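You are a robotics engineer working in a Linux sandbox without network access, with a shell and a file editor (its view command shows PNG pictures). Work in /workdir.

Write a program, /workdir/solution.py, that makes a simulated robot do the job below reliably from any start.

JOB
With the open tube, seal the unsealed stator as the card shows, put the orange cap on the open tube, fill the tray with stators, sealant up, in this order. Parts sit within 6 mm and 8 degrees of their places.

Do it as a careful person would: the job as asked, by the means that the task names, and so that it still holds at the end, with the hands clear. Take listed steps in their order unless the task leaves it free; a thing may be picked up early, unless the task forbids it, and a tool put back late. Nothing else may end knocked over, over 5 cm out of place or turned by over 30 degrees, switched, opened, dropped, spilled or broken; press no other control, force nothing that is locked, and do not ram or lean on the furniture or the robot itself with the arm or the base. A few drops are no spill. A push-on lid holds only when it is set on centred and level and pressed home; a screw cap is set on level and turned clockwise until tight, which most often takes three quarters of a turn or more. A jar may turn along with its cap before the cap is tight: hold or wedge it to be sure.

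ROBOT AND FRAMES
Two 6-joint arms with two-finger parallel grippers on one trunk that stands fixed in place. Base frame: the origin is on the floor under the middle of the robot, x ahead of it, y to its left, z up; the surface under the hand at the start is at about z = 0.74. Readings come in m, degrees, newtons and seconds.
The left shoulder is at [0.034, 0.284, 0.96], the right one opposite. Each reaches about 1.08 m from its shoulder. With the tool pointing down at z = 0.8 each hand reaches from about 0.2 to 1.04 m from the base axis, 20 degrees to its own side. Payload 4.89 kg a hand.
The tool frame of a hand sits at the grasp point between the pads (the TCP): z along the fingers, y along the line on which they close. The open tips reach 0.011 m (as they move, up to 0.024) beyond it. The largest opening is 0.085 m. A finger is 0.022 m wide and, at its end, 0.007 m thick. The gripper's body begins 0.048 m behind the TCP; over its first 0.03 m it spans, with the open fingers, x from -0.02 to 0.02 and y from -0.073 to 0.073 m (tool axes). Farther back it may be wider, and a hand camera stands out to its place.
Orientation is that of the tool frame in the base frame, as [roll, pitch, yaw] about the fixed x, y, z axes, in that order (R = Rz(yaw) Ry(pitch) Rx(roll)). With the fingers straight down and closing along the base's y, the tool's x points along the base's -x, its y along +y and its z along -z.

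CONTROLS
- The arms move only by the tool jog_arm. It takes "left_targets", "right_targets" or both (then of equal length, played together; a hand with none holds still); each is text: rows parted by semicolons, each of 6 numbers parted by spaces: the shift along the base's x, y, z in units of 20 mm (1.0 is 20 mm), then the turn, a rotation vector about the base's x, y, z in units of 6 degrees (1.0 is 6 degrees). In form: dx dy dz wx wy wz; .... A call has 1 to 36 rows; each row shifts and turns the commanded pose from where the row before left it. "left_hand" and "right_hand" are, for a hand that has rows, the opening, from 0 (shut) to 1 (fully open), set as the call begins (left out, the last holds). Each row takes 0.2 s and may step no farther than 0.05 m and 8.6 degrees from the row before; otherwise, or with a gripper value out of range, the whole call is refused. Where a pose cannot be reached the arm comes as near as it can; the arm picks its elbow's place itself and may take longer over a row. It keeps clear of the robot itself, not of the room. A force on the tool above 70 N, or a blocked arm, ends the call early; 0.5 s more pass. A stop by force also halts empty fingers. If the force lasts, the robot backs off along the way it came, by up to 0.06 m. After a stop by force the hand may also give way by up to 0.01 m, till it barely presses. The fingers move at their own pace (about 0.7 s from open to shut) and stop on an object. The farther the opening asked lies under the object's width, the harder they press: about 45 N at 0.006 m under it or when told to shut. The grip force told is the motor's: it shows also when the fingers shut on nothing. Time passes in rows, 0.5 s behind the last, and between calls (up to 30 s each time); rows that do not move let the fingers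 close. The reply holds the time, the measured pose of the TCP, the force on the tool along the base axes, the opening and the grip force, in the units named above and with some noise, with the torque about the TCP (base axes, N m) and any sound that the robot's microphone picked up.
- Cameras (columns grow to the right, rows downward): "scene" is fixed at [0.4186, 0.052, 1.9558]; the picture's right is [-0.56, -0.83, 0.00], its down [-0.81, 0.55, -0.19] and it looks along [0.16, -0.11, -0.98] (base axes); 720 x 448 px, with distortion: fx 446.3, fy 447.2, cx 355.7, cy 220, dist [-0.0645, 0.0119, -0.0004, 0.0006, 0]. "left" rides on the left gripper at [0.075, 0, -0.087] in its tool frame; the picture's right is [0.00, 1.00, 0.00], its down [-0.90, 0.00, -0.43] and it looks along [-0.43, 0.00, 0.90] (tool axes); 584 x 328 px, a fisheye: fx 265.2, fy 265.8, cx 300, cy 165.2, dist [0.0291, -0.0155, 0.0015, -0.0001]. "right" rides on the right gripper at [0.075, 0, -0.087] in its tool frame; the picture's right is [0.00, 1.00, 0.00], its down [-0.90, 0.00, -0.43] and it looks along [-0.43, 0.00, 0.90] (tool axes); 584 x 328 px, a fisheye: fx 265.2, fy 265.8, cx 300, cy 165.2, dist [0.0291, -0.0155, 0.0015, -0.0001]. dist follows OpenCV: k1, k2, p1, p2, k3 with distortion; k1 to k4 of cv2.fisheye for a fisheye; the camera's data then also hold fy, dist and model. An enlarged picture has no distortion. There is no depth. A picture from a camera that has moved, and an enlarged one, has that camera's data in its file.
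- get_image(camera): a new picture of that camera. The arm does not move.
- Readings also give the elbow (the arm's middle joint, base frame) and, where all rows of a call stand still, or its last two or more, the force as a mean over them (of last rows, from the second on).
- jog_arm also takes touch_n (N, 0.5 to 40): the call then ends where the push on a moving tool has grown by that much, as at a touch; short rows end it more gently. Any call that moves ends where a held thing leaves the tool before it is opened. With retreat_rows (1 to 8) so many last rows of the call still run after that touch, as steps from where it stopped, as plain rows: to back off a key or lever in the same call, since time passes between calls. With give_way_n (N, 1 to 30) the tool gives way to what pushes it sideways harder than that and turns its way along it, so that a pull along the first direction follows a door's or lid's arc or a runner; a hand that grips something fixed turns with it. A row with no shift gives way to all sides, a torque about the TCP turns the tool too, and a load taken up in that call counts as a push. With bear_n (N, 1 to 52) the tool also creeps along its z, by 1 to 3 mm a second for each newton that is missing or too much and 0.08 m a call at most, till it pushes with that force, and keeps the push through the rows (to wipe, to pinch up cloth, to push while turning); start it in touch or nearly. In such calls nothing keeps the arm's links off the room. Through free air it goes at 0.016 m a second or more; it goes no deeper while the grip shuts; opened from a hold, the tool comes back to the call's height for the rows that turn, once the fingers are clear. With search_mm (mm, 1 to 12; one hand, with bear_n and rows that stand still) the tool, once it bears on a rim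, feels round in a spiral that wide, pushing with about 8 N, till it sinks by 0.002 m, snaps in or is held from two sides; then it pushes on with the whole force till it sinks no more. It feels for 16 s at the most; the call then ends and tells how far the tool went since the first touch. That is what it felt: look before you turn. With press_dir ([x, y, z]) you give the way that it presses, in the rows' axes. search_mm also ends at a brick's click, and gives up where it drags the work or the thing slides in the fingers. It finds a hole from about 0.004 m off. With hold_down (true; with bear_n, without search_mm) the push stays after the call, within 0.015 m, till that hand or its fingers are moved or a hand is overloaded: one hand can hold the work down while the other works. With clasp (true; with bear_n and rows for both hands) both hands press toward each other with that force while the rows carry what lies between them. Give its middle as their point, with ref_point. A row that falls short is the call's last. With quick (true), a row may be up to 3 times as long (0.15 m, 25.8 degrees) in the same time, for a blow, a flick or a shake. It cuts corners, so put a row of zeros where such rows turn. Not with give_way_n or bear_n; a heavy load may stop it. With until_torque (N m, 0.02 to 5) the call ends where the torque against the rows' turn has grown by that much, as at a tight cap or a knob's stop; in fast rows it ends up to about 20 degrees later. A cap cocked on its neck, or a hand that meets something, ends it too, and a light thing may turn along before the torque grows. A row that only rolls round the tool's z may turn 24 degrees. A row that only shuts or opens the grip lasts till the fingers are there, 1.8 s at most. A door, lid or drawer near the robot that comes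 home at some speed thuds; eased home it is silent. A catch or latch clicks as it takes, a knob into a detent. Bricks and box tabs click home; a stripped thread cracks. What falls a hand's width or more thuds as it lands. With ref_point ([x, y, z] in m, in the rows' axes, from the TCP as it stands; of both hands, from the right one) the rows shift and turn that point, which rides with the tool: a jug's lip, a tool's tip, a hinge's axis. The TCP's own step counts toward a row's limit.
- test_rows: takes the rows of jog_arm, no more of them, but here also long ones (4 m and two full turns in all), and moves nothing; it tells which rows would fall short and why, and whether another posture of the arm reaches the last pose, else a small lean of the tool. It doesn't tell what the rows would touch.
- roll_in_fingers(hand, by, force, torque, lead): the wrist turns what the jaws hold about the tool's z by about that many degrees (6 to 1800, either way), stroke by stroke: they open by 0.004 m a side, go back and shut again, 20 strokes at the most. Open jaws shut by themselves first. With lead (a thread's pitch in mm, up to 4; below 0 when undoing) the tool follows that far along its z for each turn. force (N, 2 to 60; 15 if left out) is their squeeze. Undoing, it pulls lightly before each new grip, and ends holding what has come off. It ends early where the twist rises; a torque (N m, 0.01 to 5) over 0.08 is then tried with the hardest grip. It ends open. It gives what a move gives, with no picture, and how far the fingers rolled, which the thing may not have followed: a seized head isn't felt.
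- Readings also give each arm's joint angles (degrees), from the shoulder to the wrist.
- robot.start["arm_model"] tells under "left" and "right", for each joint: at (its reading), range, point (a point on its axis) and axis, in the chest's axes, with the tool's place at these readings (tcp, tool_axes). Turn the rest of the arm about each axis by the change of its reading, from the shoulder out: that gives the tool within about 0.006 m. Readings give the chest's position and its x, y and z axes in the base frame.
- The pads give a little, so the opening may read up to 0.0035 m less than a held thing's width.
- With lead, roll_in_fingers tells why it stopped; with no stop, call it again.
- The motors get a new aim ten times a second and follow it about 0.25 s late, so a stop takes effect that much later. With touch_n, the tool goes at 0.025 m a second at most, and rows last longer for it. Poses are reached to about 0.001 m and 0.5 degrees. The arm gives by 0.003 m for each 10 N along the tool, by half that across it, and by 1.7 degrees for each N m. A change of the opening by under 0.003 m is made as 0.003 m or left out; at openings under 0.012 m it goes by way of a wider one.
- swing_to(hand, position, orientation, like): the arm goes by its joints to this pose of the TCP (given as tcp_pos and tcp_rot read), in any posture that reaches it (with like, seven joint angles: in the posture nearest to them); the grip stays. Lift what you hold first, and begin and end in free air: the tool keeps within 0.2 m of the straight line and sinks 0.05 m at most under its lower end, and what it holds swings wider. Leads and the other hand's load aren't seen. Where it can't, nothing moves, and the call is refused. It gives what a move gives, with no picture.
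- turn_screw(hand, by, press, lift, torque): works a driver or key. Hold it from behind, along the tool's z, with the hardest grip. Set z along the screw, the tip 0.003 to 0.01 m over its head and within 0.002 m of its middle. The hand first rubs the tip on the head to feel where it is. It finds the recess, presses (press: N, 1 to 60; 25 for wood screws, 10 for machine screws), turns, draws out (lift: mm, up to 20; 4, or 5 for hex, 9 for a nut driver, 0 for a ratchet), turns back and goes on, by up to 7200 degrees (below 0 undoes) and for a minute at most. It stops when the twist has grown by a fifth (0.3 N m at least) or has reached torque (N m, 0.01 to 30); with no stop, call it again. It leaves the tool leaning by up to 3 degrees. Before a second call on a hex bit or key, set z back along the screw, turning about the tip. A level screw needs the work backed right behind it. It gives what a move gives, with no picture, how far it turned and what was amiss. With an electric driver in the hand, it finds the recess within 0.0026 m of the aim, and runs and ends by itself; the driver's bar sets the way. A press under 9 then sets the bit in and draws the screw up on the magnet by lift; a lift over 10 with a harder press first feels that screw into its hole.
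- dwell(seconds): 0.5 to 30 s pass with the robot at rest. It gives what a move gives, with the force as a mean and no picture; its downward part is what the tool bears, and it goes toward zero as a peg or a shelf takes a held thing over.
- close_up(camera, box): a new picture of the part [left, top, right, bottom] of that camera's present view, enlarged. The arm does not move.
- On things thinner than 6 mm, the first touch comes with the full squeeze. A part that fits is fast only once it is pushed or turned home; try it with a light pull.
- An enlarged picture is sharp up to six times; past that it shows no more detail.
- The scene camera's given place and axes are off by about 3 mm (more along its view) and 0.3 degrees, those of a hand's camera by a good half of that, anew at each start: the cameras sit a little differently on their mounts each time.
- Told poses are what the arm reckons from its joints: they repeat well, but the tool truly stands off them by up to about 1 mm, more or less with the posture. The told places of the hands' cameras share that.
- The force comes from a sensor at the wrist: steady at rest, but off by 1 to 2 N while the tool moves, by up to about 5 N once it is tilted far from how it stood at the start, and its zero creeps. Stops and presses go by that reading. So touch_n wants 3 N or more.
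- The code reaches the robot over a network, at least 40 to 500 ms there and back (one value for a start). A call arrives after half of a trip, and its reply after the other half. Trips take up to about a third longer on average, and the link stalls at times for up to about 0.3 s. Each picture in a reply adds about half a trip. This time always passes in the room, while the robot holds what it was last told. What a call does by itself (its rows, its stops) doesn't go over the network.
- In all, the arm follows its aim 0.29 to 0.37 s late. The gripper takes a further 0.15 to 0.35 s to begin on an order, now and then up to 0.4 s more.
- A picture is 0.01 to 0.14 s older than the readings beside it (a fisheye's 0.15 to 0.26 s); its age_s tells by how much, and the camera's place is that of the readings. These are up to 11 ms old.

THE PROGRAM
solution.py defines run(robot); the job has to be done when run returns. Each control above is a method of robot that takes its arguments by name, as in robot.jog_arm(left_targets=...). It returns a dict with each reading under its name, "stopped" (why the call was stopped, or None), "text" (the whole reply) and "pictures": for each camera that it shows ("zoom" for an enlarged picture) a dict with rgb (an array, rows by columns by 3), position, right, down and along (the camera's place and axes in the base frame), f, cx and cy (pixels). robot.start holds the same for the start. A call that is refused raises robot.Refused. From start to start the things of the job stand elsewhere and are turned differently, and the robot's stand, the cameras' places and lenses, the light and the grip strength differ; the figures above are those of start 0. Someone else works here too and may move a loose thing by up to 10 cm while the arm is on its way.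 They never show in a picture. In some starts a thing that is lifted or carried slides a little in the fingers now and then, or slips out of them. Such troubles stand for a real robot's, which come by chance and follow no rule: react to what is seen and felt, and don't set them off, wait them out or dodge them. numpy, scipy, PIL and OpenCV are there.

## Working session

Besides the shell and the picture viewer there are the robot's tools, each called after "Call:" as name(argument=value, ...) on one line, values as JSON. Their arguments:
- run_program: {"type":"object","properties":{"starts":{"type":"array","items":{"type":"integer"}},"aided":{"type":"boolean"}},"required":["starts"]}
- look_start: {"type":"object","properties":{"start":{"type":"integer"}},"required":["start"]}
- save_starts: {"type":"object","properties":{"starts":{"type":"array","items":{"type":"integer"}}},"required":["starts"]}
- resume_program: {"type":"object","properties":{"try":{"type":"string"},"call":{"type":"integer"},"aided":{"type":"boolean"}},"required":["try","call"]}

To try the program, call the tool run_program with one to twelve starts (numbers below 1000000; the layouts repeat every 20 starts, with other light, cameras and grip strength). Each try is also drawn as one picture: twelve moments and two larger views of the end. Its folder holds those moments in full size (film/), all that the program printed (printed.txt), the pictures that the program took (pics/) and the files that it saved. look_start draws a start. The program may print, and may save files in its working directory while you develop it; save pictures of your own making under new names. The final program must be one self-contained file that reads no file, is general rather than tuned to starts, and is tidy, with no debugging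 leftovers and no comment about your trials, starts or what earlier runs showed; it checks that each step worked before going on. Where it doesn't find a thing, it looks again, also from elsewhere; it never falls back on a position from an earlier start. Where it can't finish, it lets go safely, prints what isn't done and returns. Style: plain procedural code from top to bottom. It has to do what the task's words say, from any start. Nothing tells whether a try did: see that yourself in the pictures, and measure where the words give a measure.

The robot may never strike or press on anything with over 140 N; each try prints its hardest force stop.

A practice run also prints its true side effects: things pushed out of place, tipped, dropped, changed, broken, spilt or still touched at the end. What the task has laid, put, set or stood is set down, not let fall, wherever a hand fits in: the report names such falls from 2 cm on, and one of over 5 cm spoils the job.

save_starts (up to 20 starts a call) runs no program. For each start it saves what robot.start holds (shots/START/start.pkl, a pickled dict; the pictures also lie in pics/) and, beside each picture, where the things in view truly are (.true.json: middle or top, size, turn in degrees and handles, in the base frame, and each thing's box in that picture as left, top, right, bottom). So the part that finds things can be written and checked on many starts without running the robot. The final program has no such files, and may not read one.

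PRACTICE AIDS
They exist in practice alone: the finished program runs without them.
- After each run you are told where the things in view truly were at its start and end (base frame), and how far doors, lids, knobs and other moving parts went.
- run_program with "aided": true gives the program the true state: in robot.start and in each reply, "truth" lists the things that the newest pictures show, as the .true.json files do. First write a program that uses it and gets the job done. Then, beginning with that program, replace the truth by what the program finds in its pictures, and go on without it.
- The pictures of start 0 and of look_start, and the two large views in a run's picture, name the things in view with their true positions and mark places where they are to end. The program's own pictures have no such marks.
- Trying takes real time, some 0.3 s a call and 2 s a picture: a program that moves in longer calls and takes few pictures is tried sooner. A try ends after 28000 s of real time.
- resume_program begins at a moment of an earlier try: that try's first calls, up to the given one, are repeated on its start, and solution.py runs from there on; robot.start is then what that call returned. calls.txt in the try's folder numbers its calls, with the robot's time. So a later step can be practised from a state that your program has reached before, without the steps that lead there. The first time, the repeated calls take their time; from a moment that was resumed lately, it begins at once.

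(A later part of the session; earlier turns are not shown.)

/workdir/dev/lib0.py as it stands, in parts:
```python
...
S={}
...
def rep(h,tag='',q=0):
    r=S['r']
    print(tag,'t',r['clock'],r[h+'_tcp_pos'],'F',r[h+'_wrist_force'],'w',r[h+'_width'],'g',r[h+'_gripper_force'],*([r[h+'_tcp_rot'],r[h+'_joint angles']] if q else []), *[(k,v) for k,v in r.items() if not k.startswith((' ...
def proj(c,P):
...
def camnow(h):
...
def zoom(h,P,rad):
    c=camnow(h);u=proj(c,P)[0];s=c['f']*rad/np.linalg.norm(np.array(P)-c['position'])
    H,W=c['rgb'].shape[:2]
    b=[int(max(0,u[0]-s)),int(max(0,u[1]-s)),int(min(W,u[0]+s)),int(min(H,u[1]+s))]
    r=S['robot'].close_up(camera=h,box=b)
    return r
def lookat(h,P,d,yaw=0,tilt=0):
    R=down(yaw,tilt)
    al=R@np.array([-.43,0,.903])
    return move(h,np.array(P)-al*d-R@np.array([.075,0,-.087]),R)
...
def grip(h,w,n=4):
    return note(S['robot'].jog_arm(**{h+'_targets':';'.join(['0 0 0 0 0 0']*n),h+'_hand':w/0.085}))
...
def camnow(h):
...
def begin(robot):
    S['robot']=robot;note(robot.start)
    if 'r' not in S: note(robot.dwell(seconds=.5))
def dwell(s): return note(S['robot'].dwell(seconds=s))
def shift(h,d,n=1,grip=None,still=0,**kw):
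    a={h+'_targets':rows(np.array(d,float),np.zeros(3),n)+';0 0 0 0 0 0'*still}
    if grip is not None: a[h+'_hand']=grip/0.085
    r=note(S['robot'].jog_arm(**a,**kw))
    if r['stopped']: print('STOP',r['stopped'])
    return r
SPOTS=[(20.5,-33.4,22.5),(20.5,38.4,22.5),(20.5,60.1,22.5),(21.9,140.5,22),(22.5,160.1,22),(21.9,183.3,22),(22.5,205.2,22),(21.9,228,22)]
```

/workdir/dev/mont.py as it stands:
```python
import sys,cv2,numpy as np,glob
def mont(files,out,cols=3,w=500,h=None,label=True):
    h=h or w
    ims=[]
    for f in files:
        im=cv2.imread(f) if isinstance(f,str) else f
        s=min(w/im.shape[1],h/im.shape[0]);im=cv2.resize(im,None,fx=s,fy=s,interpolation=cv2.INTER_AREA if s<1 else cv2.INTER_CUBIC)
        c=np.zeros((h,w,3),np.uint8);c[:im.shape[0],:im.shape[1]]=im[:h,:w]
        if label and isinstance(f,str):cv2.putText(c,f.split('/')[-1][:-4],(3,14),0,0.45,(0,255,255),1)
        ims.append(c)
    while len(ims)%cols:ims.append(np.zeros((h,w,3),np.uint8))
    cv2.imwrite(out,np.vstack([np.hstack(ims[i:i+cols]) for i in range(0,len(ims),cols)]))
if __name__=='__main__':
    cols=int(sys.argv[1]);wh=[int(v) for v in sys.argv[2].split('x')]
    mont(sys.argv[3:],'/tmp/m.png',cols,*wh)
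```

Call:
resume_program(try="008_start1", call=17)

```text
start 1: the program ran to its end; ended at 80 s after 44 calls; force stops 0; side effects: batch tube is still touched; picture: runs/009_start1/film.png
truly, at the start (base frame, m): open tube middle [0.486, -0.065, 0.75], turned -94.0 degrees; unsealed stator middle [0.505, -0.228, 0.753], turned 15.0 degrees; taped stator middle [0.537, 0.23, 0.753], turned 122.0 degrees; taped stator middle [0.676, 0.222, 0.753], turned -34.0 degrees; taped stator middle [0.852, 0.21, 0.753], turned -102.0 degrees; taped stator middle [0.517, 0.378, 0.753], turned 166.0 degrees; taped stator middle [0.692, 0.348, 0.753], turned -158.0 degrees; taped stator middle [0.889, 0.348, 0.753], turned -132.0 degrees; taped stator middle [0.501, -0.477, 0.753], turned 72.0 degrees; taped stator middle [0.645, -0.477, 0.753], turned 13.0 degrees; taped stator middle [0.94, -0.445, 0.753], turned 48.0 degrees; taped stator middle [0.547, -0.606, 0.753], turned 45.0 degrees; taped stator middle [0.76, -0.589, 0.753], turned 72.0 degrees; orange cap middle [0.442, -0.369, 0.76], turned -98.0 degrees; batch stator tray middle [0.76, -0.13, 0.758], turned 0.0 degrees
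truly, at the end (base frame, m): open tube middle [0.548, -0.128, 0.849], turned 30.0 degrees; unsealed stator middle [0.505, -0.228, 0.753], turned 15.0 degrees; taped stator middle [0.537, 0.23, 0.753], turned 122.0 degrees; taped stator middle [0.676, 0.222, 0.753], turned -34.0 degrees; taped stator middle [0.852, 0.21, 0.753], turned -102.0 degrees; taped stator middle [0.517, 0.378, 0.753], turned 166.0 degrees; taped stator middle [0.692, 0.348, 0.753], turned -158.0 degrees; taped stator middle [0.889, 0.348, 0.753], turned -132.0 degrees; taped stator middle [0.501, -0.477, 0.753], turned 72.0 degrees; taped stator middle [0.645, -0.477, 0.753], turned 13.0 degrees; taped stator middle [0.94, -0.445, 0.753], turned 48.0 degrees; taped stator middle [0.547, -0.606, 0.753], turned 45.0 degrees; taped stator middle [0.76, -0.589, 0.753], turned 72.0 degrees; orange cap middle [0.442, -0.369, 0.76], turned -98.0 degrees; batch stator tray middle [0.76, -0.13, 0.758], turned 0.0 degrees
15.183785986463434 [ 0.5223 -0.2353  0.7631] [ 0.515  -0.2124  0.7631]
 t 29.9 [0.5552, -0.2157, 0.8492] F [0.8, -1.9, 1.2] w 0.0297 g 8.8
sq t 32.7 [0.5553, -0.2157, 0.8491] F [0.6, -2.0, 1.1] w 0.0292 g 17.3
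rel t 34.1 [0.5553, -0.2157, 0.8489] F [0.8, -1.9, 1.2] w 0.0297 g 9.3
 t 39.4 [0.5404, -0.1891, 0.8488] F [0.3, -2.1, 1.5] w 0.0297 g 9.4
sq t 43.4 [0.5404, -0.1892, 0.8489] F [0.5, -2.1, 1.4] w 0.0292 g 16.3
rel t 44.9 [0.5404, -0.1892, 0.8488] F [0.4, -2.0, 1.3] w 0.0297 g 9.4
 t 50.1 [0.5162, -0.2002, 0.8464] F [0.7, -1.9, 1.0] w 0.0297 g 9.2
sq t 52.5 [0.5162, -0.2002, 0.8465] F [0.5, -2.0, 1.2] w 0.0292 g 16.8
rel t 54.0 [0.5163, -0.2002, 0.8463] F [0.7, -2.0, 1.3] w 0.0297 g 8.9
 t 59.3 [0.5149, -0.2164, 0.8468] F [0.7, -1.9, 1.3] w 0.0297 g 9.0
sq t 63.1 [0.5149, -0.2164, 0.8468] F [0.7, -1.8, 1.3] w 0.0292 g 17.0
rel t 65.2 [0.5149, -0.2164, 0.8466] F [0.7, -1.8, 1.2] w 0.0297 g 8.7
 t 70.5 [0.5255, -0.2292, 0.8519] F [0.6, -2.4, 1.4] w 0.0297 g 9.7
sq t 74.3 [0.5255, -0.2292, 0.8515] F [0.6, -2.1, 1.3] w 0.0292 g 16.7
rel t 75.7 [0.5255, -0.2292, 0.8514] F [0.6, -2.2, 1.4] w 0.0297 g 9.1
```

```bash
cd /workdir; python3 dev/mont.py 6 260 runs/009_start1/pics/*zoom.png
```

```text
(no output)
```

View /tmp/m.png

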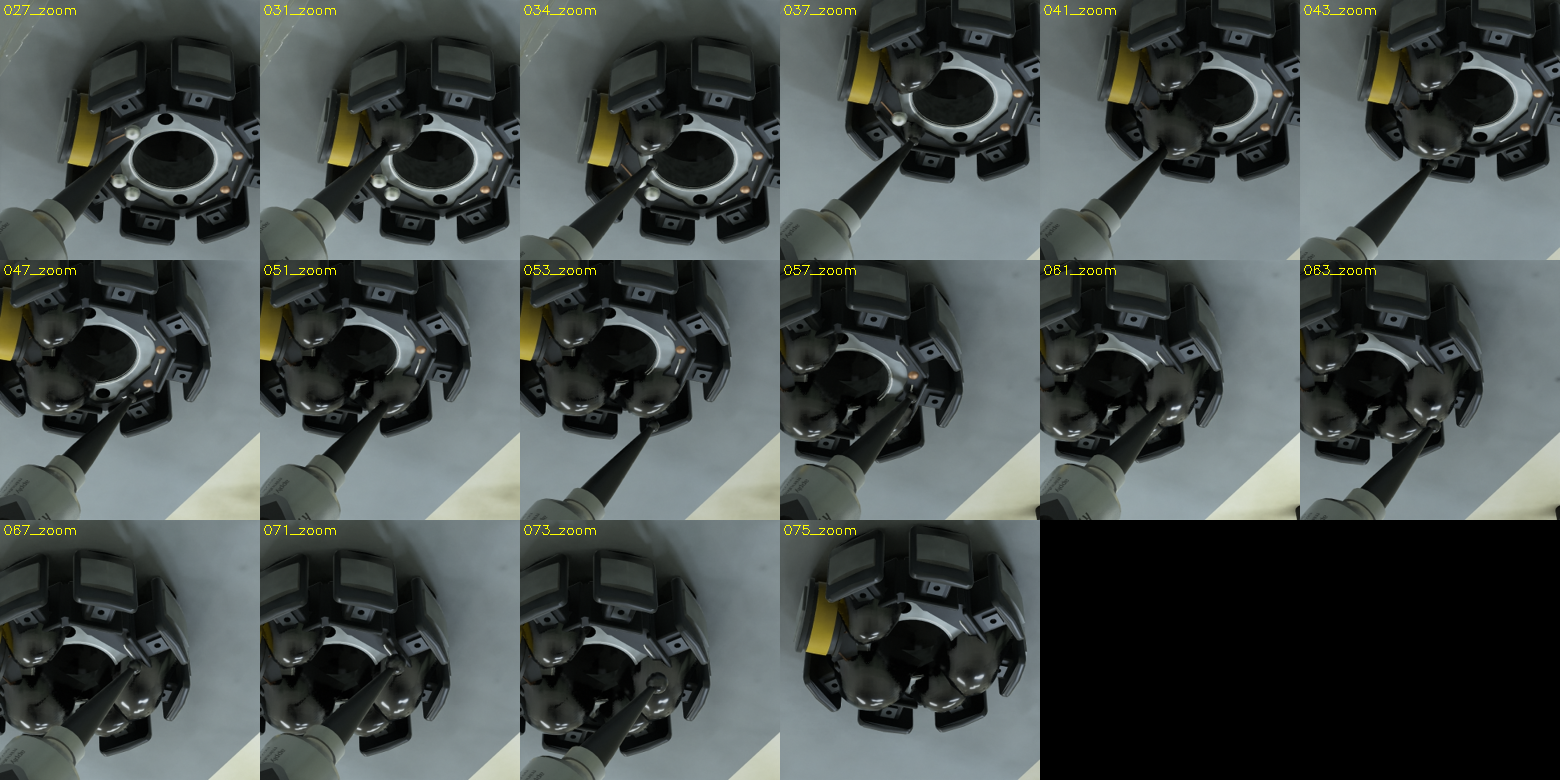

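```bash
cd /workdir; ls runs dev; python3 dev/mont.py 3 500 runs/009_start1/pics/0{34,73,75}_zoom.png; cat runs/009_start1/calls.txt | sed -n 18,32p; cat runs/009_start1/pics/034_zoom.json
```

```text
dev:
an.py
e1.py
e2.py
e3.py
e4.py
e5.py
lib0.py
mont.py

runs:
002_start0
003_start0
004_start0
005_start0
006_start1
007_start1
008_start1
009_start1
18 26.8 s jog_arm
19 28.4 s jog_arm
20 29.9 s jog_arm
21 30.1 s get_image
22 30.5 s close_up
23 32.7 s jog_arm
24 34.1 s jog_arm
25 34.4 s close_up
26 35.9 s jog_arm
27 36.2 s close_up
28 38.0 s jog_arm
29 39.4 s jog_arm
30 39.7 s close_up
31 43.4 s jog_arm
32 44.9 s jog_arm
{"position": [0.6225, -0.4322, 0.9948], "right": [-0.8667, -0.4989, 0.0024], "down": [-0.3476, 0.6074, 0.7143], "along": [-0.3579, 0.6183, -0.6998], "f": 2178.6, "cx": 378.6, "cy": 371.8, "age_s": 0.178}
```

View /tmp/m.png

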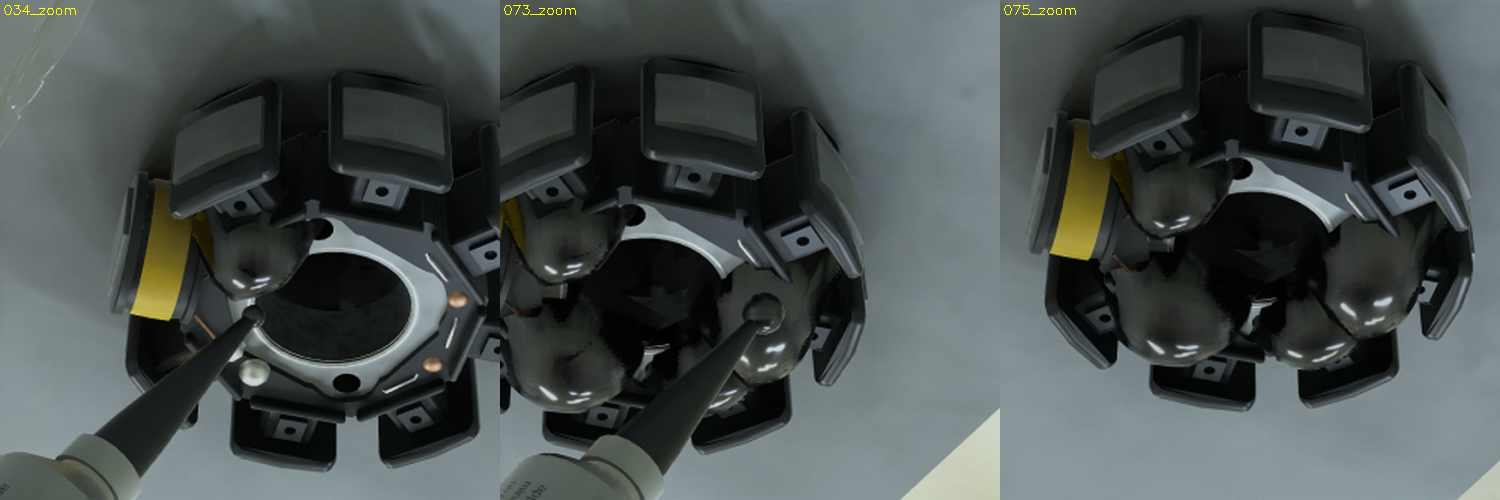

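```bash
cd /workdir/dev; cat >> lib0.py <<'EOF'
def beadsize(c,dist):
    g=c['rgb'].astype('f4').mean(2);H,W=g.shape
    bg=np.median(g);m=(g<bg*0.62).astype('u1')
    m=cv2.morphologyEx(m,cv2.MORPH_CLOSE,np.ones((5,5),'u1'))
    n,l,st,_=cv2.connectedComponentsWithStats(m)
    k=np.bincount(l[-3][l[-3]>0]).argmax();m=l==k
    ys=np.where(m.any(1))[0];wd=np.array([np.ptp(np.where(m[y])[0])+1 for y in ys])
    s=dist/c['f']*1000
    i=int(8/s);j=[q for q in range(3,i) if wd[q]>=wd[max(0,q-int(.7/s)):q+int(.7/s)].max()]
    d=wd[j[0]]*s if j else 0
    return round(float(d),2),round(float(d**3*np.pi/6),1),round(float(ys[0]*s),2)
EOF
cat > e6.py <<'EOF'
def run(robot):
    begin(robot)
    tip=np.array([0.5044,-0.1536,0.7725])
    dist=np.linalg.norm(camnow('left')['position']-tip)
    def lk(tag):
        r=zoom('left',tip,0.018);print(tag,S['r']['clock'],S['r']['left_gripper_force'],beadsize(r['pictures']['zoom'],dist))
    lk('0')
    for hold,sq in[(27.6,24.5),(27.1,24.0),(26.5,23.4),(25.5,22.4)]:
        if hold>26: 
            shift('left',[0,0,.0001],1,grip=0.0235 if hold>27.5 else 0.030-0.0065) if hold>27.5 else None
        grip('left',hold/1000,1);lk('hold %s'%hold)
        shift('left',[0,0,.0001],1,grip=sq/1000);lk('sq %s'%sq)
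        for i in range(2):dwell(.5);lk('  ')
        shift('left',[0,0,-.0001],1,grip=(sq+3.1)/1000);lk('rel')
        for i in range(2):dwell(1);lk('  ')
        break
EOF
cat > e6.py <<'EOF'
def run(robot):
    begin(robot)
    tip=np.array([0.5044,-0.1536,0.7725])
    dist=np.linalg.norm(camnow('left')['position']-tip)
    def lk(tag):
        r=zoom('left',tip,0.018);print(tag,S['r']['clock'],S['r']['left_gripper_force'],beadsize(r['pictures']['zoom'],dist))
    lk('0')
    shift('left',[0,0,.0001],1,grip=.0223);rep('left')
    shift('left',[0,0,-.0001],1,grip=.0276);lk('pulse')
    for i in range(2):dwell(1);lk('  ')
    for sq,hold in[(24.5,27.6),(24.0,27.1),(23.4,26.5)]:
        shift('left',[0,0,.0001],1,grip=sq/1000);lk('sq %s'%sq)
        for i in range(2):dwell(1);lk('  ')
        shift('left',[0,0,-.0001],1,grip=hold/1000);lk('rel')
        for i in range(2):dwell(1);lk('  ')
EOF
cat lib0.py e6.py > ../solution.py
```

```text
(no output)
```

Call:
resume_program(try="008_start1", call=17)

```text
start 1: the program crashed; ended at 30 s after 5 calls; force stops 0; side effects: none; picture: runs/010_start1/film.png
truly, at the start (base frame, m): open tube middle [0.486, -0.065, 0.75], turned -94.0 degrees; unsealed stator middle [0.505, -0.228, 0.753], turned 15.0 degrees; taped stator middle [0.537, 0.23, 0.753], turned 122.0 degrees; taped stator middle [0.676, 0.222, 0.753], turned -34.0 degrees; taped stator middle [0.852, 0.21, 0.753], turned -102.0 degrees; taped stator middle [0.517, 0.378, 0.753], turned 166.0 degrees; taped stator middle [0.692, 0.348, 0.753], turned -158.0 degrees; taped stator middle [0.889, 0.348, 0.753], turned -132.0 degrees; taped stator middle [0.501, -0.477, 0.753], turned 72.0 degrees; taped stator middle [0.645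, -0.477, 0.753], turned 13.0 degrees; taped stator middle [0.94, -0.445, 0.753], turned 48.0 degrees; taped stator middle [0.547, -0.606, 0.753], turned 45.0 degrees; taped stator middle [0.76, -0.589, 0.753], turned 72.0 degrees; orange cap middle [0.442, -0.369, 0.76], turned -98.0 degrees; batch stator tray middle [0.76, -0.13, 0.758], turned 0.0 degrees
truly, at the end (base frame, m): open tube middle [0.509, -0.071, 0.752], turned 140.0 degrees; unsealed stator middle [0.505, -0.228, 0.753], turned 15.0 degrees; taped stator middle [0.537, 0.23, 0.753], turned 122.0 degrees; taped stator middle [0.676, 0.222, 0.753], turned -34.0 degrees; taped stator middle [0.852, 0.21, 0.753], turned -102.0 degrees; taped stator middle [0.517, 0.378, 0.753], turned 166.0 degrees; taped stator middle [0.692, 0.348, 0.753], turned -158.0 degrees; taped stator middle [0.889, 0.348, 0.753], turned -132.0 degrees; taped stator middle [0.501, -0.477, 0.753], turned 72.0 degrees; taped stator middle [0.645, -0.477, 0.753], turned 13.0 degrees; taped stator middle [0.94, -0.445, 0.753], turned 48.0 degrees; taped stator middle [0.547, -0.606, 0.753], turned 45.0 degrees; taped stator middle [0.76, -0.589, 0.753], turned 72.0 degrees; orange cap middle [0.442, -0.369, 0.76], turned -98.0 degrees; batch stator tray middle [0.76, -0.13, 0.758], turned 0.0 degrees
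0 25.4 9.7 (3.57, 23.8, 22.01)
 t 27.5 [0.5372, -0.1343, 0.8551] F [0.7, -2.0, 1.0] w 0.0292 g 16.8
Traceback (most recent call last):
  File "solution.py", line 114, in run
    shift('left',[0,0,-.0001],1,grip=.0276);lk('pulse')
                                            ~~^^^^^^^^^
  File "solution.py", line 111, in lk
    r=zoom('left',tip,0.018);print(tag,S['r']['clock'],S['r']['left_gripper_force'],beadsize(r['pictures']['zoom'],dist))
                                                                                    ~~~~~~~~^^^^^^^^^^^^^^^^^^^^^^^^^^^^
  File "solution.py", line 100, in beadsize
    k=np.bincount(l[-3][l[-3]>0]).argmax();m=l==k
ValueError: attempt to get argmax of an empty sequence
```

```bash
cd /workdir; ls runs/010_start1/pics/*.png; python3 dev/mont.py 3 400 runs/010_start1/pics/*zoom.png runs/010_start1/film/11*.png; cat runs/010_start1/pics/*zoom.json
```

```text
runs/010_start1/pics/023_scene.png
runs/010_start1/pics/024_left.png
runs/010_start1/pics/025_zoom.png
runs/010_start1/pics/028_zoom.png
{"position": [0.4486, -0.1857, 0.908], "right": [-0.499, 0.8666, 0.0018], "down": [0.5842, 0.335, 0.7392], "along": [0.6401, 0.37, -0.6734], "f": 2059.8, "cx": 300.3, "cy": 1155.9, "age_s": 0.188}{"position": [0.4489, -0.1855, 0.9086], "right": [-0.499, 0.8667, 0.0014], "down": [0.5843, 0.3353, 0.739], "along": [0.64, 0.3696, -0.6737], "f": 2091.9, "cx": 300.4, "cy": 1173.9, "age_s": 0.176}
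```

View /tmp/m.png

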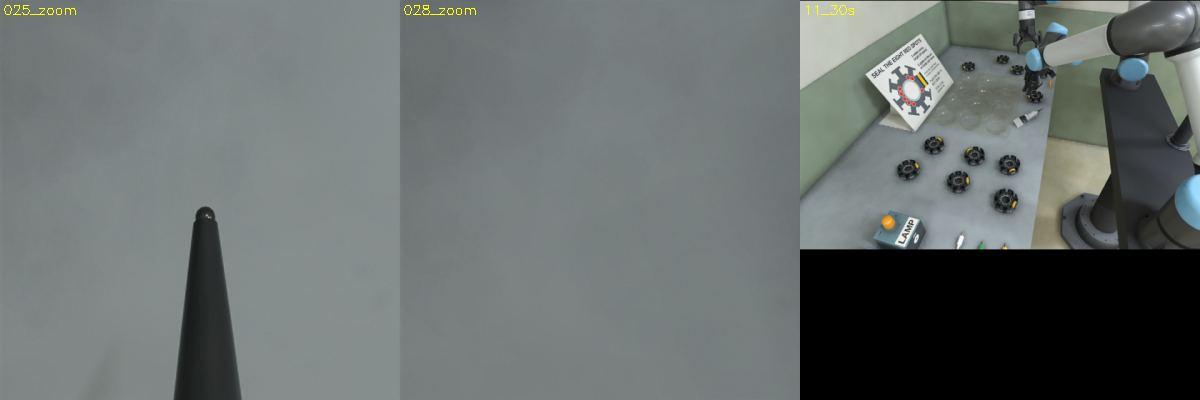

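```bash
cd /workdir/dev; cat >> lib0.py <<'EOF'
def beadsize(c,tip):
    g=c['rgb'].astype('f4').mean(2)
    bg=np.median(g);m=(g<bg*0.62).astype('u1')
    m=cv2.morphologyEx(m,cv2.MORPH_CLOSE,np.ones((5,5),'u1'))
    n,l,st,_=cv2.connectedComponentsWithStats(m)
    if not (l[-3]>0).any(): return None
    k=np.bincount(l[-3][l[-3]>0]).argmax();m=l==k
    ys=np.where(m.any(1))[0];wd=np.array([np.ptp(np.where(m[y])[0])+1 for y in ys])
    s=(tip-c['position'])@c['along']/c['f']*1000
    u=proj(c,tip)[0]
    d=wd[ys<u[1]+2].max()*s
    return round(float(d),2),round(float(d**3*np.pi/6),1),round(float((u[1]-ys[0])*s),2)
EOF
cat > e6.py <<'EOF'
def run(robot):
    begin(robot)
    tip=np.array([0.5044,-0.1536,0.7725])
    def lk(tag):
        r=zoom('left',tip,0.018);print(tag,S['r']['clock'],S['r']['left_gripper_force'],beadsize(r['pictures']['zoom'],tip))
    lk('0')
    for sq,hold,n in[(22.3,25.5,0),(22.3,26.0,0),(22.9,26.5,0),(23.4,26.5,2)]:
        shift('left',[0,0,.0001],1,grip=sq/1000);rep('left',sq)
        for i in range(n):lk('  ');dwell(.5)
        shift('left',[0,0,-.0001],1,grip=hold/1000);lk('rel')
        for i in range(2):dwell(1);lk('  ')
EOF
cat lib0.py e6.py > ../solution.py
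```

```text
(no output)
```

Call:
resume_program(try="008_start1", call=17)

```text
start 1: the program ran to its end; ended at 61 s after 34 calls; force stops 0; side effects: batch tube is still touched; picture: runs/011_start1/film.png
truly, at the start (base frame, m): open tube middle [0.486, -0.065, 0.75], turned -94.0 degrees; unsealed stator middle [0.505, -0.228, 0.753], turned 15.0 degrees; taped stator middle [0.537, 0.23, 0.753], turned 122.0 degrees; taped stator middle [0.676, 0.222, 0.753], turned -34.0 degrees; taped stator middle [0.852, 0.21, 0.753], turned -102.0 degrees; taped stator middle [0.517, 0.378, 0.753], turned 166.0 degrees; taped stator middle [0.692, 0.348, 0.753], turned -158.0 degrees; taped stator middle [0.889, 0.348, 0.753], turned -132.0 degrees; taped stator middle [0.501, -0.477, 0.753], turned 72.0 degrees; taped stator middle [0.645, -0.477, 0.753], turned 13.0 degrees; taped stator middle [0.94, -0.445, 0.753], turned 48.0 degrees; taped stator middle [0.547, -0.606, 0.753], turned 45.0 degrees; taped stator middle [0.76, -0.589, 0.753], turned 72.0 degrees; orange cap middle [0.442, -0.369, 0.76], turned -98.0 degrees; batch stator tray middle [0.76, -0.13, 0.758], turned 0.0 degrees
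truly, at the end (base frame, m): open tube middle [0.548, -0.128, 0.844], turned 30.0 degrees; unsealed stator middle [0.505, -0.228, 0.753], turned 15.0 degrees; taped stator middle [0.537, 0.23, 0.753], turned 122.0 degrees; taped stator middle [0.676, 0.222, 0.753], turned -34.0 degrees; taped stator middle [0.852, 0.21, 0.753], turned -102.0 degrees; taped stator middle [0.517, 0.378, 0.753], turned 166.0 degrees; taped stator middle [0.692, 0.348, 0.753], turned -158.0 degrees; taped stator middle [0.889, 0.348, 0.753], turned -132.0 degrees; taped stator middle [0.501, -0.477, 0.753], turned 72.0 degrees; taped stator middle [0.645, -0.477, 0.753], turned 13.0 degrees; taped stator middle [0.94, -0.445, 0.753], turned 48.0 degrees; taped stator middle [0.547, -0.606, 0.753], turned 45.0 degrees; taped stator middle [0.76, -0.589, 0.753], turned 72.0 degrees; orange cap middle [0.442, -0.369, 0.76], turned -98.0 degrees; batch stator tray middle [0.76, -0.13, 0.758], turned 0.0 degrees
0 25.4 9.7 (1.89, 3.5, 0.75)
22.3 t 27.5 [0.5372, -0.1343, 0.8551] F [0.7, -2.0, 1.0] w 0.0292 g 16.8
rel 29.2 9.5 (4.19, 38.6, 2.7)
   31.3 9.3 (4.19, 38.6, 2.7)
   33.4 9.2 (4.19, 38.6, 2.7)
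22.3 t 35.1 [0.5373, -0.1343, 0.8546] F [0.9, -2.0, 1.1] w 0.0292 g 16.7
rel 36.7 7.6 (5.34, 79.8, 3.82)
   38.8 8.0 (5.34, 79.8, 3.82)
   41.0 7.3 (5.34, 79.9, 3.91)
22.9 t 43.2 [0.5374, -0.1342, 0.8545] F [0.7, -1.9, 0.8] w 0.0292 g 13.0
rel 44.9 5.7 (5.95, 110.3, 4.29)
   47.0 5.3 (5.95, 110.3, 4.29)
   49.1 5.6 (5.95, 110.3, 4.28)
23.4 t 51.7 [0.5375, -0.1342, 0.8549] F [0.5, -2.2, 0.7] w 0.0292 g 13.3
   51.7 13.3 (6.36, 134.8, 4.81)
   53.3 13.1 (6.63, 152.8, 5.15)
rel 56.6 5.7 (7.1, 187.8, 5.56)
   58.7 5.3 (7.1, 187.7, 5.56)
   60.8 5.7 (7.1, 187.8, 5.56)
```

```bash
cd /workdir/dev; cat > e5.py <<'EOF'
def run(robot):
    begin(robot)
    tip=np.array([0.5044,-0.1536,0.7725])
    c=np.array([0.50285,-0.2289,0.7406]);yaw=np.degrees(np.arctan2(0.0312,-0.0241))-112.5
    sp=[c+np.array([r*np.cos(np.radians(a+yaw)),r*np.sin(np.radians(a+yaw)),z])/1000 for r,a,z in SPOTS]
    cur=tip.copy()
    def to(p,n=2):
        nonlocal cur
        shift('left',p-cur,n);cur=p.copy()
    def pulse(sq=22.3,hold=25.5):
        shift('left',[0,0,.0001],1,grip=sq/1000);rep('left',sq)
        shift('left',[0,0,-.0001],1,grip=hold/1000)
    def z(i): zoom('right',sp[i],0.02)
    to(cur+[0,0,.005])
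    to(sp[0]+[0,0,.015],4);pulse();z(0)
    for h in(.007,.005,.003):to(sp[0]+[0,0,h],2);z(0)
    to(sp[0]+[0,0,.015],2);z(0)
    to(sp[2]+[0,0,.015],3);to(sp[2]+[0,0,.004],2);pulse(22.3,26.4);to(sp[2]+[0,0,.015],2);z(2)
    to(sp[4]+[0,0,.015],3);to(sp[4]+[0,0,.003],2);pulse(23.3,26.4);to(sp[4]+[0,0,.015],2);z(4)
    to(sp[7]+[0,0,.015],3);to(sp[7]+[0,0,.002],2);dwell(2);to(sp[7]+[0,0,.015],2);z(7)
    to(tip+[0,0,.005],4)
    zoom('right',c+[0,0,.022],0.035)
EOF
cat lib0.py e5.py > ../solution.py; cat > crop.py <<'EOF'
import sys,cv2
sys.path.insert(0,'/workdir/dev')
from mont import mont
cols=int(sys.argv[1]);w=int(sys.argv[2]);fr=float(sys.argv[3])
ims=[]
for f in sys.argv[4:]:
    im=cv2.imread(f);H,W=im.shape[:2];a=int(H*(1-fr)/2);b=int(W*(1-fr)/2)
    ims.append(cv2.convertScaleAbs(im[a:H-a,b:W-b],alpha=1.5))
mont(ims,'/tmp/m.png',cols,w)
EOF
```

```text
(no output)
```

Call:
resume_program(try="008_start1", call=17)

```text
start 1: the program ran to its end; ended at 63 s after 33 calls; force stops 0; side effects: batch tube is still touched; picture: runs/012_start1/film.png
truly, at the start (base frame, m): open tube middle [0.486, -0.065, 0.75], turned -94.0 degrees; unsealed stator middle [0.505, -0.228, 0.753], turned 15.0 degrees; taped stator middle [0.537, 0.23, 0.753], turned 122.0 degrees; taped stator middle [0.676, 0.222, 0.753], turned -34.0 degrees; taped stator middle [0.852, 0.21, 0.753], turned -102.0 degrees; taped stator middle [0.517, 0.378, 0.753], turned 166.0 degrees; taped stator middle [0.692, 0.348, 0.753], turned -158.0 degrees; taped stator middle [0.889, 0.348, 0.753], turned -132.0 degrees; taped stator middle [0.501, -0.477, 0.753], turned 72.0 degrees; taped stator middle [0.645, -0.477, 0.753], turned 13.0 degrees; taped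 stator middle [0.94, -0.445, 0.753], turned 48.0 degrees; taped stator middle [0.547, -0.606, 0.753], turned 45.0 degrees; taped stator middle [0.76, -0.589, 0.753], turned 72.0 degrees; orange cap middle [0.442, -0.369, 0.76], turned -98.0 degrees; batch stator tray middle [0.76, -0.13, 0.758], turned 0.0 degrees
truly, at the end (base frame, m): open tube middle [0.548, -0.128, 0.849], turned 30.0 degrees; unsealed stator middle [0.505, -0.228, 0.753], turned 15.0 degrees; taped stator middle [0.537, 0.23, 0.753], turned 122.0 degrees; taped stator middle [0.676, 0.222, 0.753], turned -34.0 degrees; taped stator middle [0.852, 0.21, 0.753], turned -102.0 degrees; taped stator middle [0.517, 0.378, 0.753], turned 166.0 degrees; taped stator middle [0.692, 0.348, 0.753], turned -158.0 degrees; taped stator middle [0.889, 0.348, 0.753], turned -132.0 degrees; taped stator middle [0.501, -0.477, 0.753], turned 72.0 degrees; taped stator middle [0.645, -0.477, 0.753], turned 13.0 degrees; taped stator middle [0.94, -0.445, 0.753], turned 48.0 degrees; taped stator middle [0.547, -0.606, 0.753], turned 45.0 degrees; taped stator middle [0.76, -0.589, 0.753], turned 72.0 degrees; orange cap middle [0.442, -0.369, 0.76], turned -98.0 degrees; batch stator tray middle [0.76, -0.13, 0.758], turned 0.0 degrees
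22.3 t 29.7 [0.5547, -0.2157, 0.8599] F [0.4, -1.6, 1.5] w 0.0292 g 16.7
22.3 t 42.5 [0.5409, -0.19, 0.8492] F [0.6, -2.0, 1.3] w 0.0292 g 15.8
23.3 t 50.4 [0.5136, -0.2079, 0.8473] F [0.7, -1.7, 1.3] w 0.0292 g 13.2
```

```bash
cd /workdir; python3 dev/crop.py 5 290 0.55 runs/012_start1/pics/*zoom.png
```

```text
(no output)
```

View /tmp/m.png

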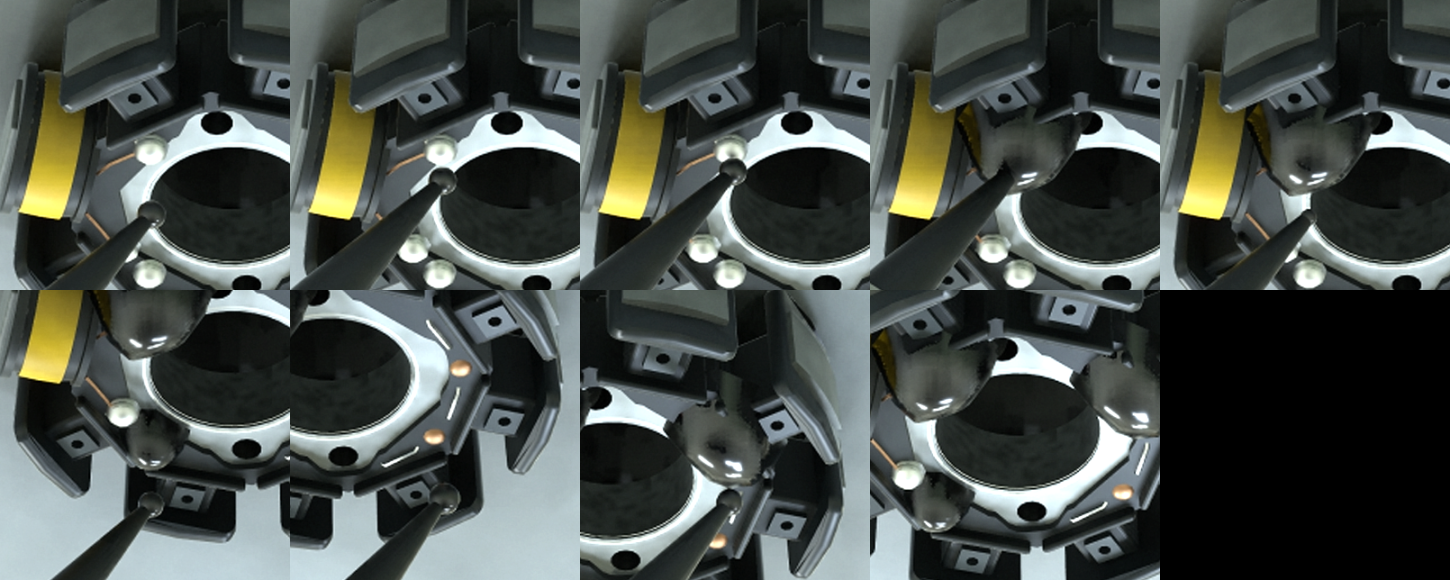

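```bash
cd /workdir/dev; cat > e5.py <<'EOF'
def run(robot):
    begin(robot)
    tip=np.array([0.5044,-0.1536,0.7725])
    c=np.array([0.50285,-0.2289,0.7406]);yaw=np.degrees(np.arctan2(0.0312,-0.0241))-112.5
    sp=[c+np.array([r*np.cos(np.radians(a+yaw)),r*np.sin(np.radians(a+yaw)),z])/1000 for r,a,z in SPOTS]
    cur=tip.copy()
    def to(p,n=2):
        nonlocal cur
        shift('left',p-cur,n);cur=p.copy()
    def lk(tag):
        r=zoom('left',cur,0.018);print(tag,S['r']['clock'],S['r']['left_gripper_force'],beadsize(r['pictures']['zoom'],cur))
    def pulse(sq,hold):
        t=S['r']['clock']
        shift('left',[0,0,.002],1,grip=sq/1000);rep('left',sq);t1=S['r']['clock']
        shift('left',[0,0,-.002],1,grip=hold/1000);print('dt',t1-t,S['r']['clock']-t1)
    to(cur+[0,0,.005]);home=cur.copy()
    for i,h,sq,hold in[(0,.003,22.3,26.5),(2,.003,23.4,26.9),(4,.0015,23.8,27.1),(7,.0015,24.0,27.1)]:
        pulse(sq,hold);lk(i)
        to(sp[i]+[0,0,.012],3);to(sp[i]+[0,0,h],2);to(sp[i]+[0,0,.012],1);to(home,3);lk('after')
    zoom('right',c+[0,0,.022],0.035)
    to(home+[0,.12,.03],4)
    lookat('right',c+[0,0,.022],0.2,90,-25);zoom('right',c+[0,0,.022],0.035)
    lookat('right',c+[0,0,.022],0.25,90,38);zoom('right',c+[0,0,.022],0.035)
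EOF
cat lib0.py e5.py > ../solution.py
```

```text
(no output)
```

Call:
resume_program(try="008_start1", call=17)

```text
start 1: the program ran to its end; ended at 72 s after 41 calls; force stops 0; side effects: batch tube is still touched; picture: runs/013_start1/film.png
truly, at the start (base frame, m): open tube middle [0.486, -0.065, 0.75], turned -94.0 degrees; unsealed stator middle [0.505, -0.228, 0.753], turned 15.0 degrees; taped stator middle [0.537, 0.23, 0.753], turned 122.0 degrees; taped stator middle [0.676, 0.222, 0.753], turned -34.0 degrees; taped stator middle [0.852, 0.21, 0.753], turned -102.0 degrees; taped stator middle [0.517, 0.378, 0.753], turned 166.0 degrees; taped stator middle [0.692, 0.348, 0.753], turned -158.0 degrees; taped stator middle [0.889, 0.348, 0.753], turned -132.0 degrees; taped stator middle [0.501, -0.477, 0.753], turned 72.0 degrees; taped stator middle [0.645, -0.477, 0.753], turned 13.0 degrees; taped stator middle [0.94, -0.445, 0.753], turned 48.0 degrees; taped stator middle [0.547, -0.606, 0.753], turned 45.0 degrees; taped stator middle [0.76, -0.589, 0.753], turned 72.0 degrees; orange cap middle [0.442, -0.369, 0.76], turned -98.0 degrees; batch stator tray middle [0.76, -0.13, 0.758], turned 0.0 degrees
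truly, at the end (base frame, m): open tube middle [0.548, -0.008, 0.879], turned 30.0 degrees; unsealed stator middle [0.505, -0.228, 0.753], turned 15.0 degrees; taped stator middle [0.537, 0.23, 0.753], turned 122.0 degrees; taped stator middle [0.676, 0.222, 0.753], turned -34.0 degrees; taped stator middle [0.852, 0.21, 0.753], turned -102.0 degrees; taped stator middle [0.517, 0.378, 0.753], turned 166.0 degrees; taped stator middle [0.692, 0.348, 0.753], turned -158.0 degrees; taped stator middle [0.889, 0.348, 0.753], turned -132.0 degrees; taped stator middle [0.501, -0.477, 0.753], turned 72.0 degrees; taped stator middle [0.645, -0.477, 0.753], turned 13.0 degrees; taped stator middle [0.94, -0.445, 0.753], turned 48.0 degrees; taped stator middle [0.76, -0.589, 0.753], turned 72.0 degrees; orange cap middle [0.442, -0.369, 0.76], turned -98.0 degrees; batch stator tray middle [0.76, -0.13, 0.758], turned 0.0 degrees
22.3 t 28.4 [0.5371, -0.1341, 0.8613] F [0.7, -1.8, 1.0] w 0.0292 g 16.6
dt 1.5999999999999979 1.7000000000000028
0 30.1 6.0 (4.6, 51.0, 2.7)
after 36.0 6.2 (3.36, 19.9, 1.59)
23.4 t 38.1 [0.5375, -0.1343, 0.8613] F [0.5, -2.1, 1.0] w 0.0292 g 12.1
dt 2.1000000000000014 1.6000000000000014
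2 39.7 5.8 (4.4, 44.5, 2.58)
after 45.3 5.5 (3.24, 17.9, 1.78)
23.8 t 47.4 [0.5372, -0.1344, 0.8617] F [0.7, -2.1, 0.8] w 0.0292 g 11.7
dt 2.1000000000000014 1.6000000000000014
4 49.0 5.3 (3.91, 31.4, 2.61)
after 54.6 5.4 (3.92, 31.5, 2.56)
24.0 t 56.6 [0.5371, -0.1345, 0.8618] F [0.4, -2.4, 0.7] w 0.0292 g 11.5
dt 2.0 1.6999999999999957
7 58.3 5.4 (4.25, 40.3, 3.16)
after 63.8 5.1 (4.24, 39.9, 2.96)
```

```bash
cd /workdir; python3 dev/crop.py 3 500 1 $(ls runs/013_start1/pics/*zoom.png | tail -3)
```

```text
(no output)
```

View /tmp/m.png

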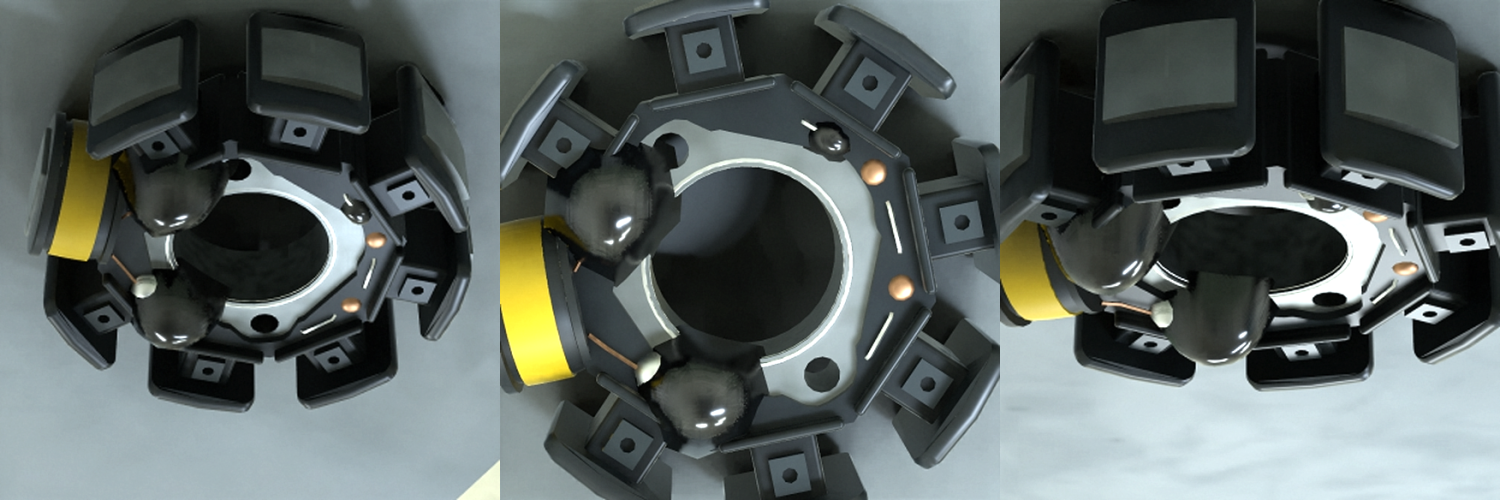

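```bash
cd /workdir/dev; cat > e7h.py <<'EOF'
def setup(robot):
    begin(robot)
    S['tip']=np.array([0.5044,-0.1536,0.7725])
    c=S['c']=np.array([0.50285,-0.2289,0.7406]);yaw=np.degrees(np.arctan2(0.0312,-0.0241))-112.5
    S['P']=lambda r,a,z:c+np.array([r*np.cos(np.radians(a+yaw)),r*np.sin(np.radians(a+yaw)),z])/1000
    S['cur']=S['tip'].copy()
    to(S['tip']+[0,0,.005]);S['home']=S['cur'].copy()
    return [S['P'](*s) for s in SPOTS]
def to(p,n=2,**k):
    shift('left',p-S['cur'],n,**k);S['cur']=p.copy()
def lk(tag):
    r=zoom('left',S['cur'],0.018);print(tag,S['r']['clock'],S['r']['left_gripper_force'],beadsize(r['pictures']['zoom'],S['cur']))
EOF
cat > e7.py <<'EOF'
def run(robot):
    sp=setup(robot)
    grip('left',.0223,1);grip('left',.0257,1);lk('formed')
    to(sp[5]+[0,0,.012],3)
    for h in(.004,.003,.002,.0015,.001,.0005,0):
        to(sp[5]+[0,0,h],1);rep('left',h);zoom('right',sp[5],0.02)
    to(sp[5]+[0,0,.012],1);zoom('right',sp[5],0.02);to(S['home'],3);lk('after')
    to(sp[0]+[0,0,.012],3);to(sp[0]+[0,0,.0025],1)
    grip('left',.019,1);rep('left');dwell(12);zoom('right',sp[0],0.02);grip('left',.0255,1);rep('left');dwell(2)
    to(sp[0]+[0,0,.02],1);to(S['home'],3);lk('after');zoom('right',sp[0],0.02)
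EOF
cat lib0.py e7h.py e7.py > ../solution.py
```

```text
(no output)
```

Call:
resume_program(try="008_start1", call=17)

```text
start 1: the program ran to its end; ended at 70 s after 36 calls; force stops 0; side effects: harm booked: fouled (batch stator0, law seal: 0 to 1); batch tube is still touched; picture: runs/014_start1/film.png
truly, at the start (base frame, m): open tube middle [0.486, -0.065, 0.75], turned -94.0 degrees; unsealed stator middle [0.505, -0.228, 0.753], turned 15.0 degrees; taped stator middle [0.537, 0.23, 0.753], turned 122.0 degrees; taped stator middle [0.676, 0.222, 0.753], turned -34.0 degrees; taped stator middle [0.852, 0.21, 0.753], turned -102.0 degrees; taped stator middle [0.517, 0.378, 0.753], turned 166.0 degrees; taped stator middle [0.692, 0.348, 0.753], turned -158.0 degrees; taped stator middle [0.889, 0.348, 0.753], turned -132.0 degrees; taped stator middle [0.501, -0.477, 0.753], turned 72.0 degrees; taped stator middle [0.645, -0.477, 0.753], turned 13.0 degrees; taped stator middle [0.94, -0.445, 0.753], turned 48.0 degrees; taped stator middle [0.547, -0.606, 0.753], turned 45.0 degrees; taped stator middle [0.76, -0.589, 0.753], turned 72.0 degrees; orange cap middle [0.442, -0.369, 0.76], turned -98.0 degrees; batch stator tray middle [0.76, -0.13, 0.758], turned 0.0 degrees
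truly, at the end (base frame, m): open tube middle [0.548, -0.128, 0.849], turned 30.0 degrees; unsealed stator middle [0.505, -0.228, 0.753], turned 15.0 degrees; taped stator middle [0.537, 0.23, 0.753], turned 122.0 degrees; taped stator middle [0.676, 0.222, 0.753], turned -34.0 degrees; taped stator middle [0.852, 0.21, 0.753], turned -102.0 degrees; taped stator middle [0.517, 0.378, 0.753], turned 166.0 degrees; taped stator middle [0.692, 0.348, 0.753], turned -158.0 degrees; taped stator middle [0.889, 0.348, 0.753], turned -132.0 degrees; taped stator middle [0.501, -0.477, 0.753], turned 72.0 degrees; taped stator middle [0.645, -0.477, 0.753], turned 13.0 degrees; taped stator middle [0.94, -0.445, 0.753], turned 48.0 degrees; taped stator middle [0.547, -0.606, 0.753], turned 45.0 degrees; taped stator middle [0.76, -0.589, 0.753], turned 72.0 degrees; orange cap middle [0.442, -0.369, 0.76], turned -98.0 degrees; batch stator tray middle [0.76, -0.13, 0.758], turned 0.0 degrees
formed 29.7 7.8 (4.25, 40.1, 3.08)
0.004 t 32.9 [0.515, -0.2166, 0.8491] F [0.7, -2.1, 1.4] w 0.0297 g 7.2
0.003 t 34.7 [0.5151, -0.2164, 0.8476] F [0.8, -2.1, 1.5] w 0.0297 g 7.4
0.002 t 36.1 [0.515, -0.2167, 0.8466] F [0.7, -1.8, 1.1] w 0.0297 g 8.0
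0.0015 t 37.6 [0.5151, -0.2167, 0.8467] F [0.9, -2.1, 1.1] w 0.0297 g 7.3
0.001 t 39.0 [0.5151, -0.2166, 0.8454] F [0.8, -2.1, 1.3] w 0.0297 g 7.5
0.0005 t 40.4 [0.5151, -0.2166, 0.8455] F [0.6, -2.0, 1.5] w 0.0297 g 6.9
0 t 41.9 [0.5152, -0.2166, 0.8442] F [0.6, -2.0, 1.1] w 0.0297 g 8.0
after 45.1 7.4 (1.9, 3.6, 0.75)
 t 49.3 [0.5553, -0.2159, 0.8479] F [0.5, -1.9, 1.3] w 0.0292 g 21.0
 t 64.0 [0.5553, -0.2159, 0.8478] F [0.6, -1.9, 1.2] w 0.0297 g 7.7
after 69.3 7.9 (2.5, 8.2, 1.2)
```

```bash
cd /workdir; python3 dev/crop.py 6 240 0.5 $(ls runs/014_start1/pics/*zoom.png)
```

```text
(no output)
```

View /tmp/m.png

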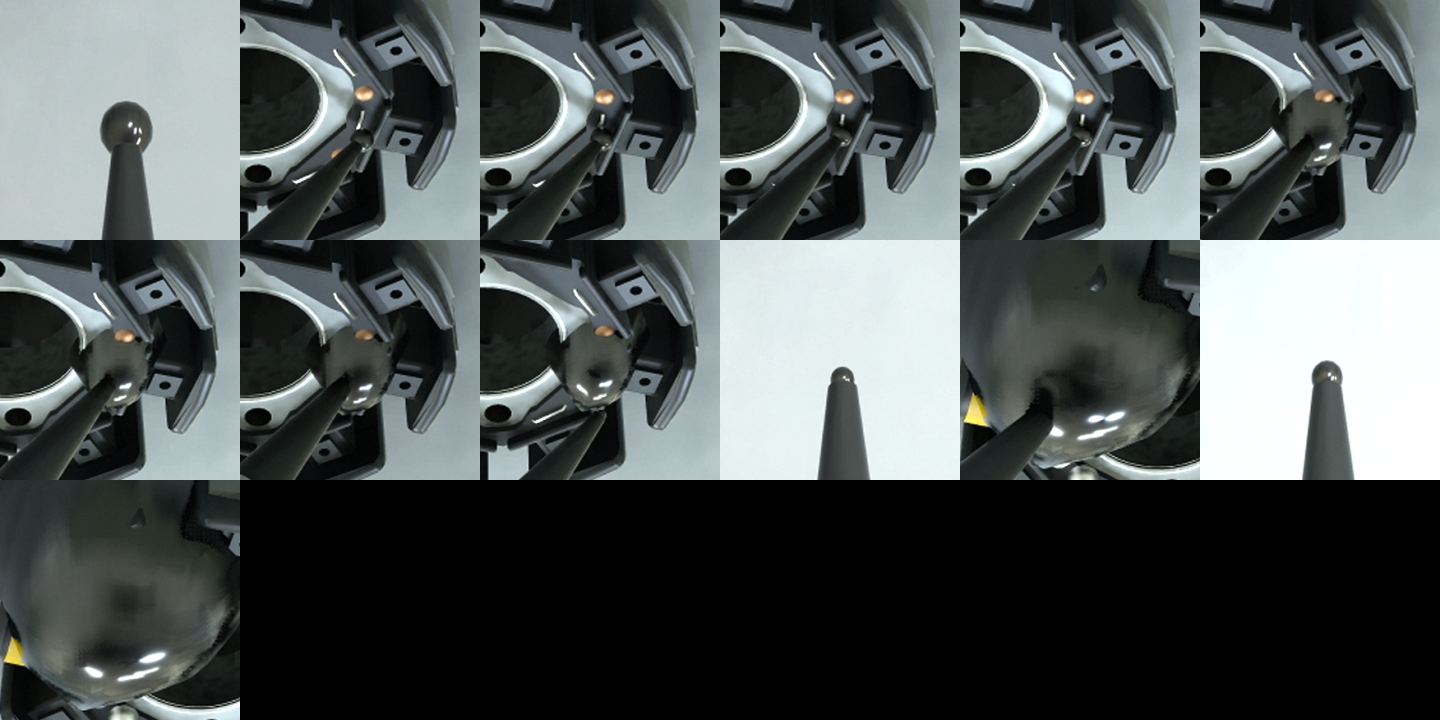

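```bash
cd /workdir/dev; cat > e7.py <<'EOF'
def run(robot):
    sp=setup(robot)
    to(sp[0]+[0,0,.012],3);to(sp[0]+[0,0,.002],1)
    grip('left',.019,1);rep('left');dwell(3);grip('left',.0255,1);rep('left');dwell(3)
    to(sp[0]+[0,0,.02],1);to(S['home'],3);lk('after');zoom('right',sp[0],0.02)
EOF
cat lib0.py e7h.py e7.py > ../solution.py
```

```text
(no output)
```

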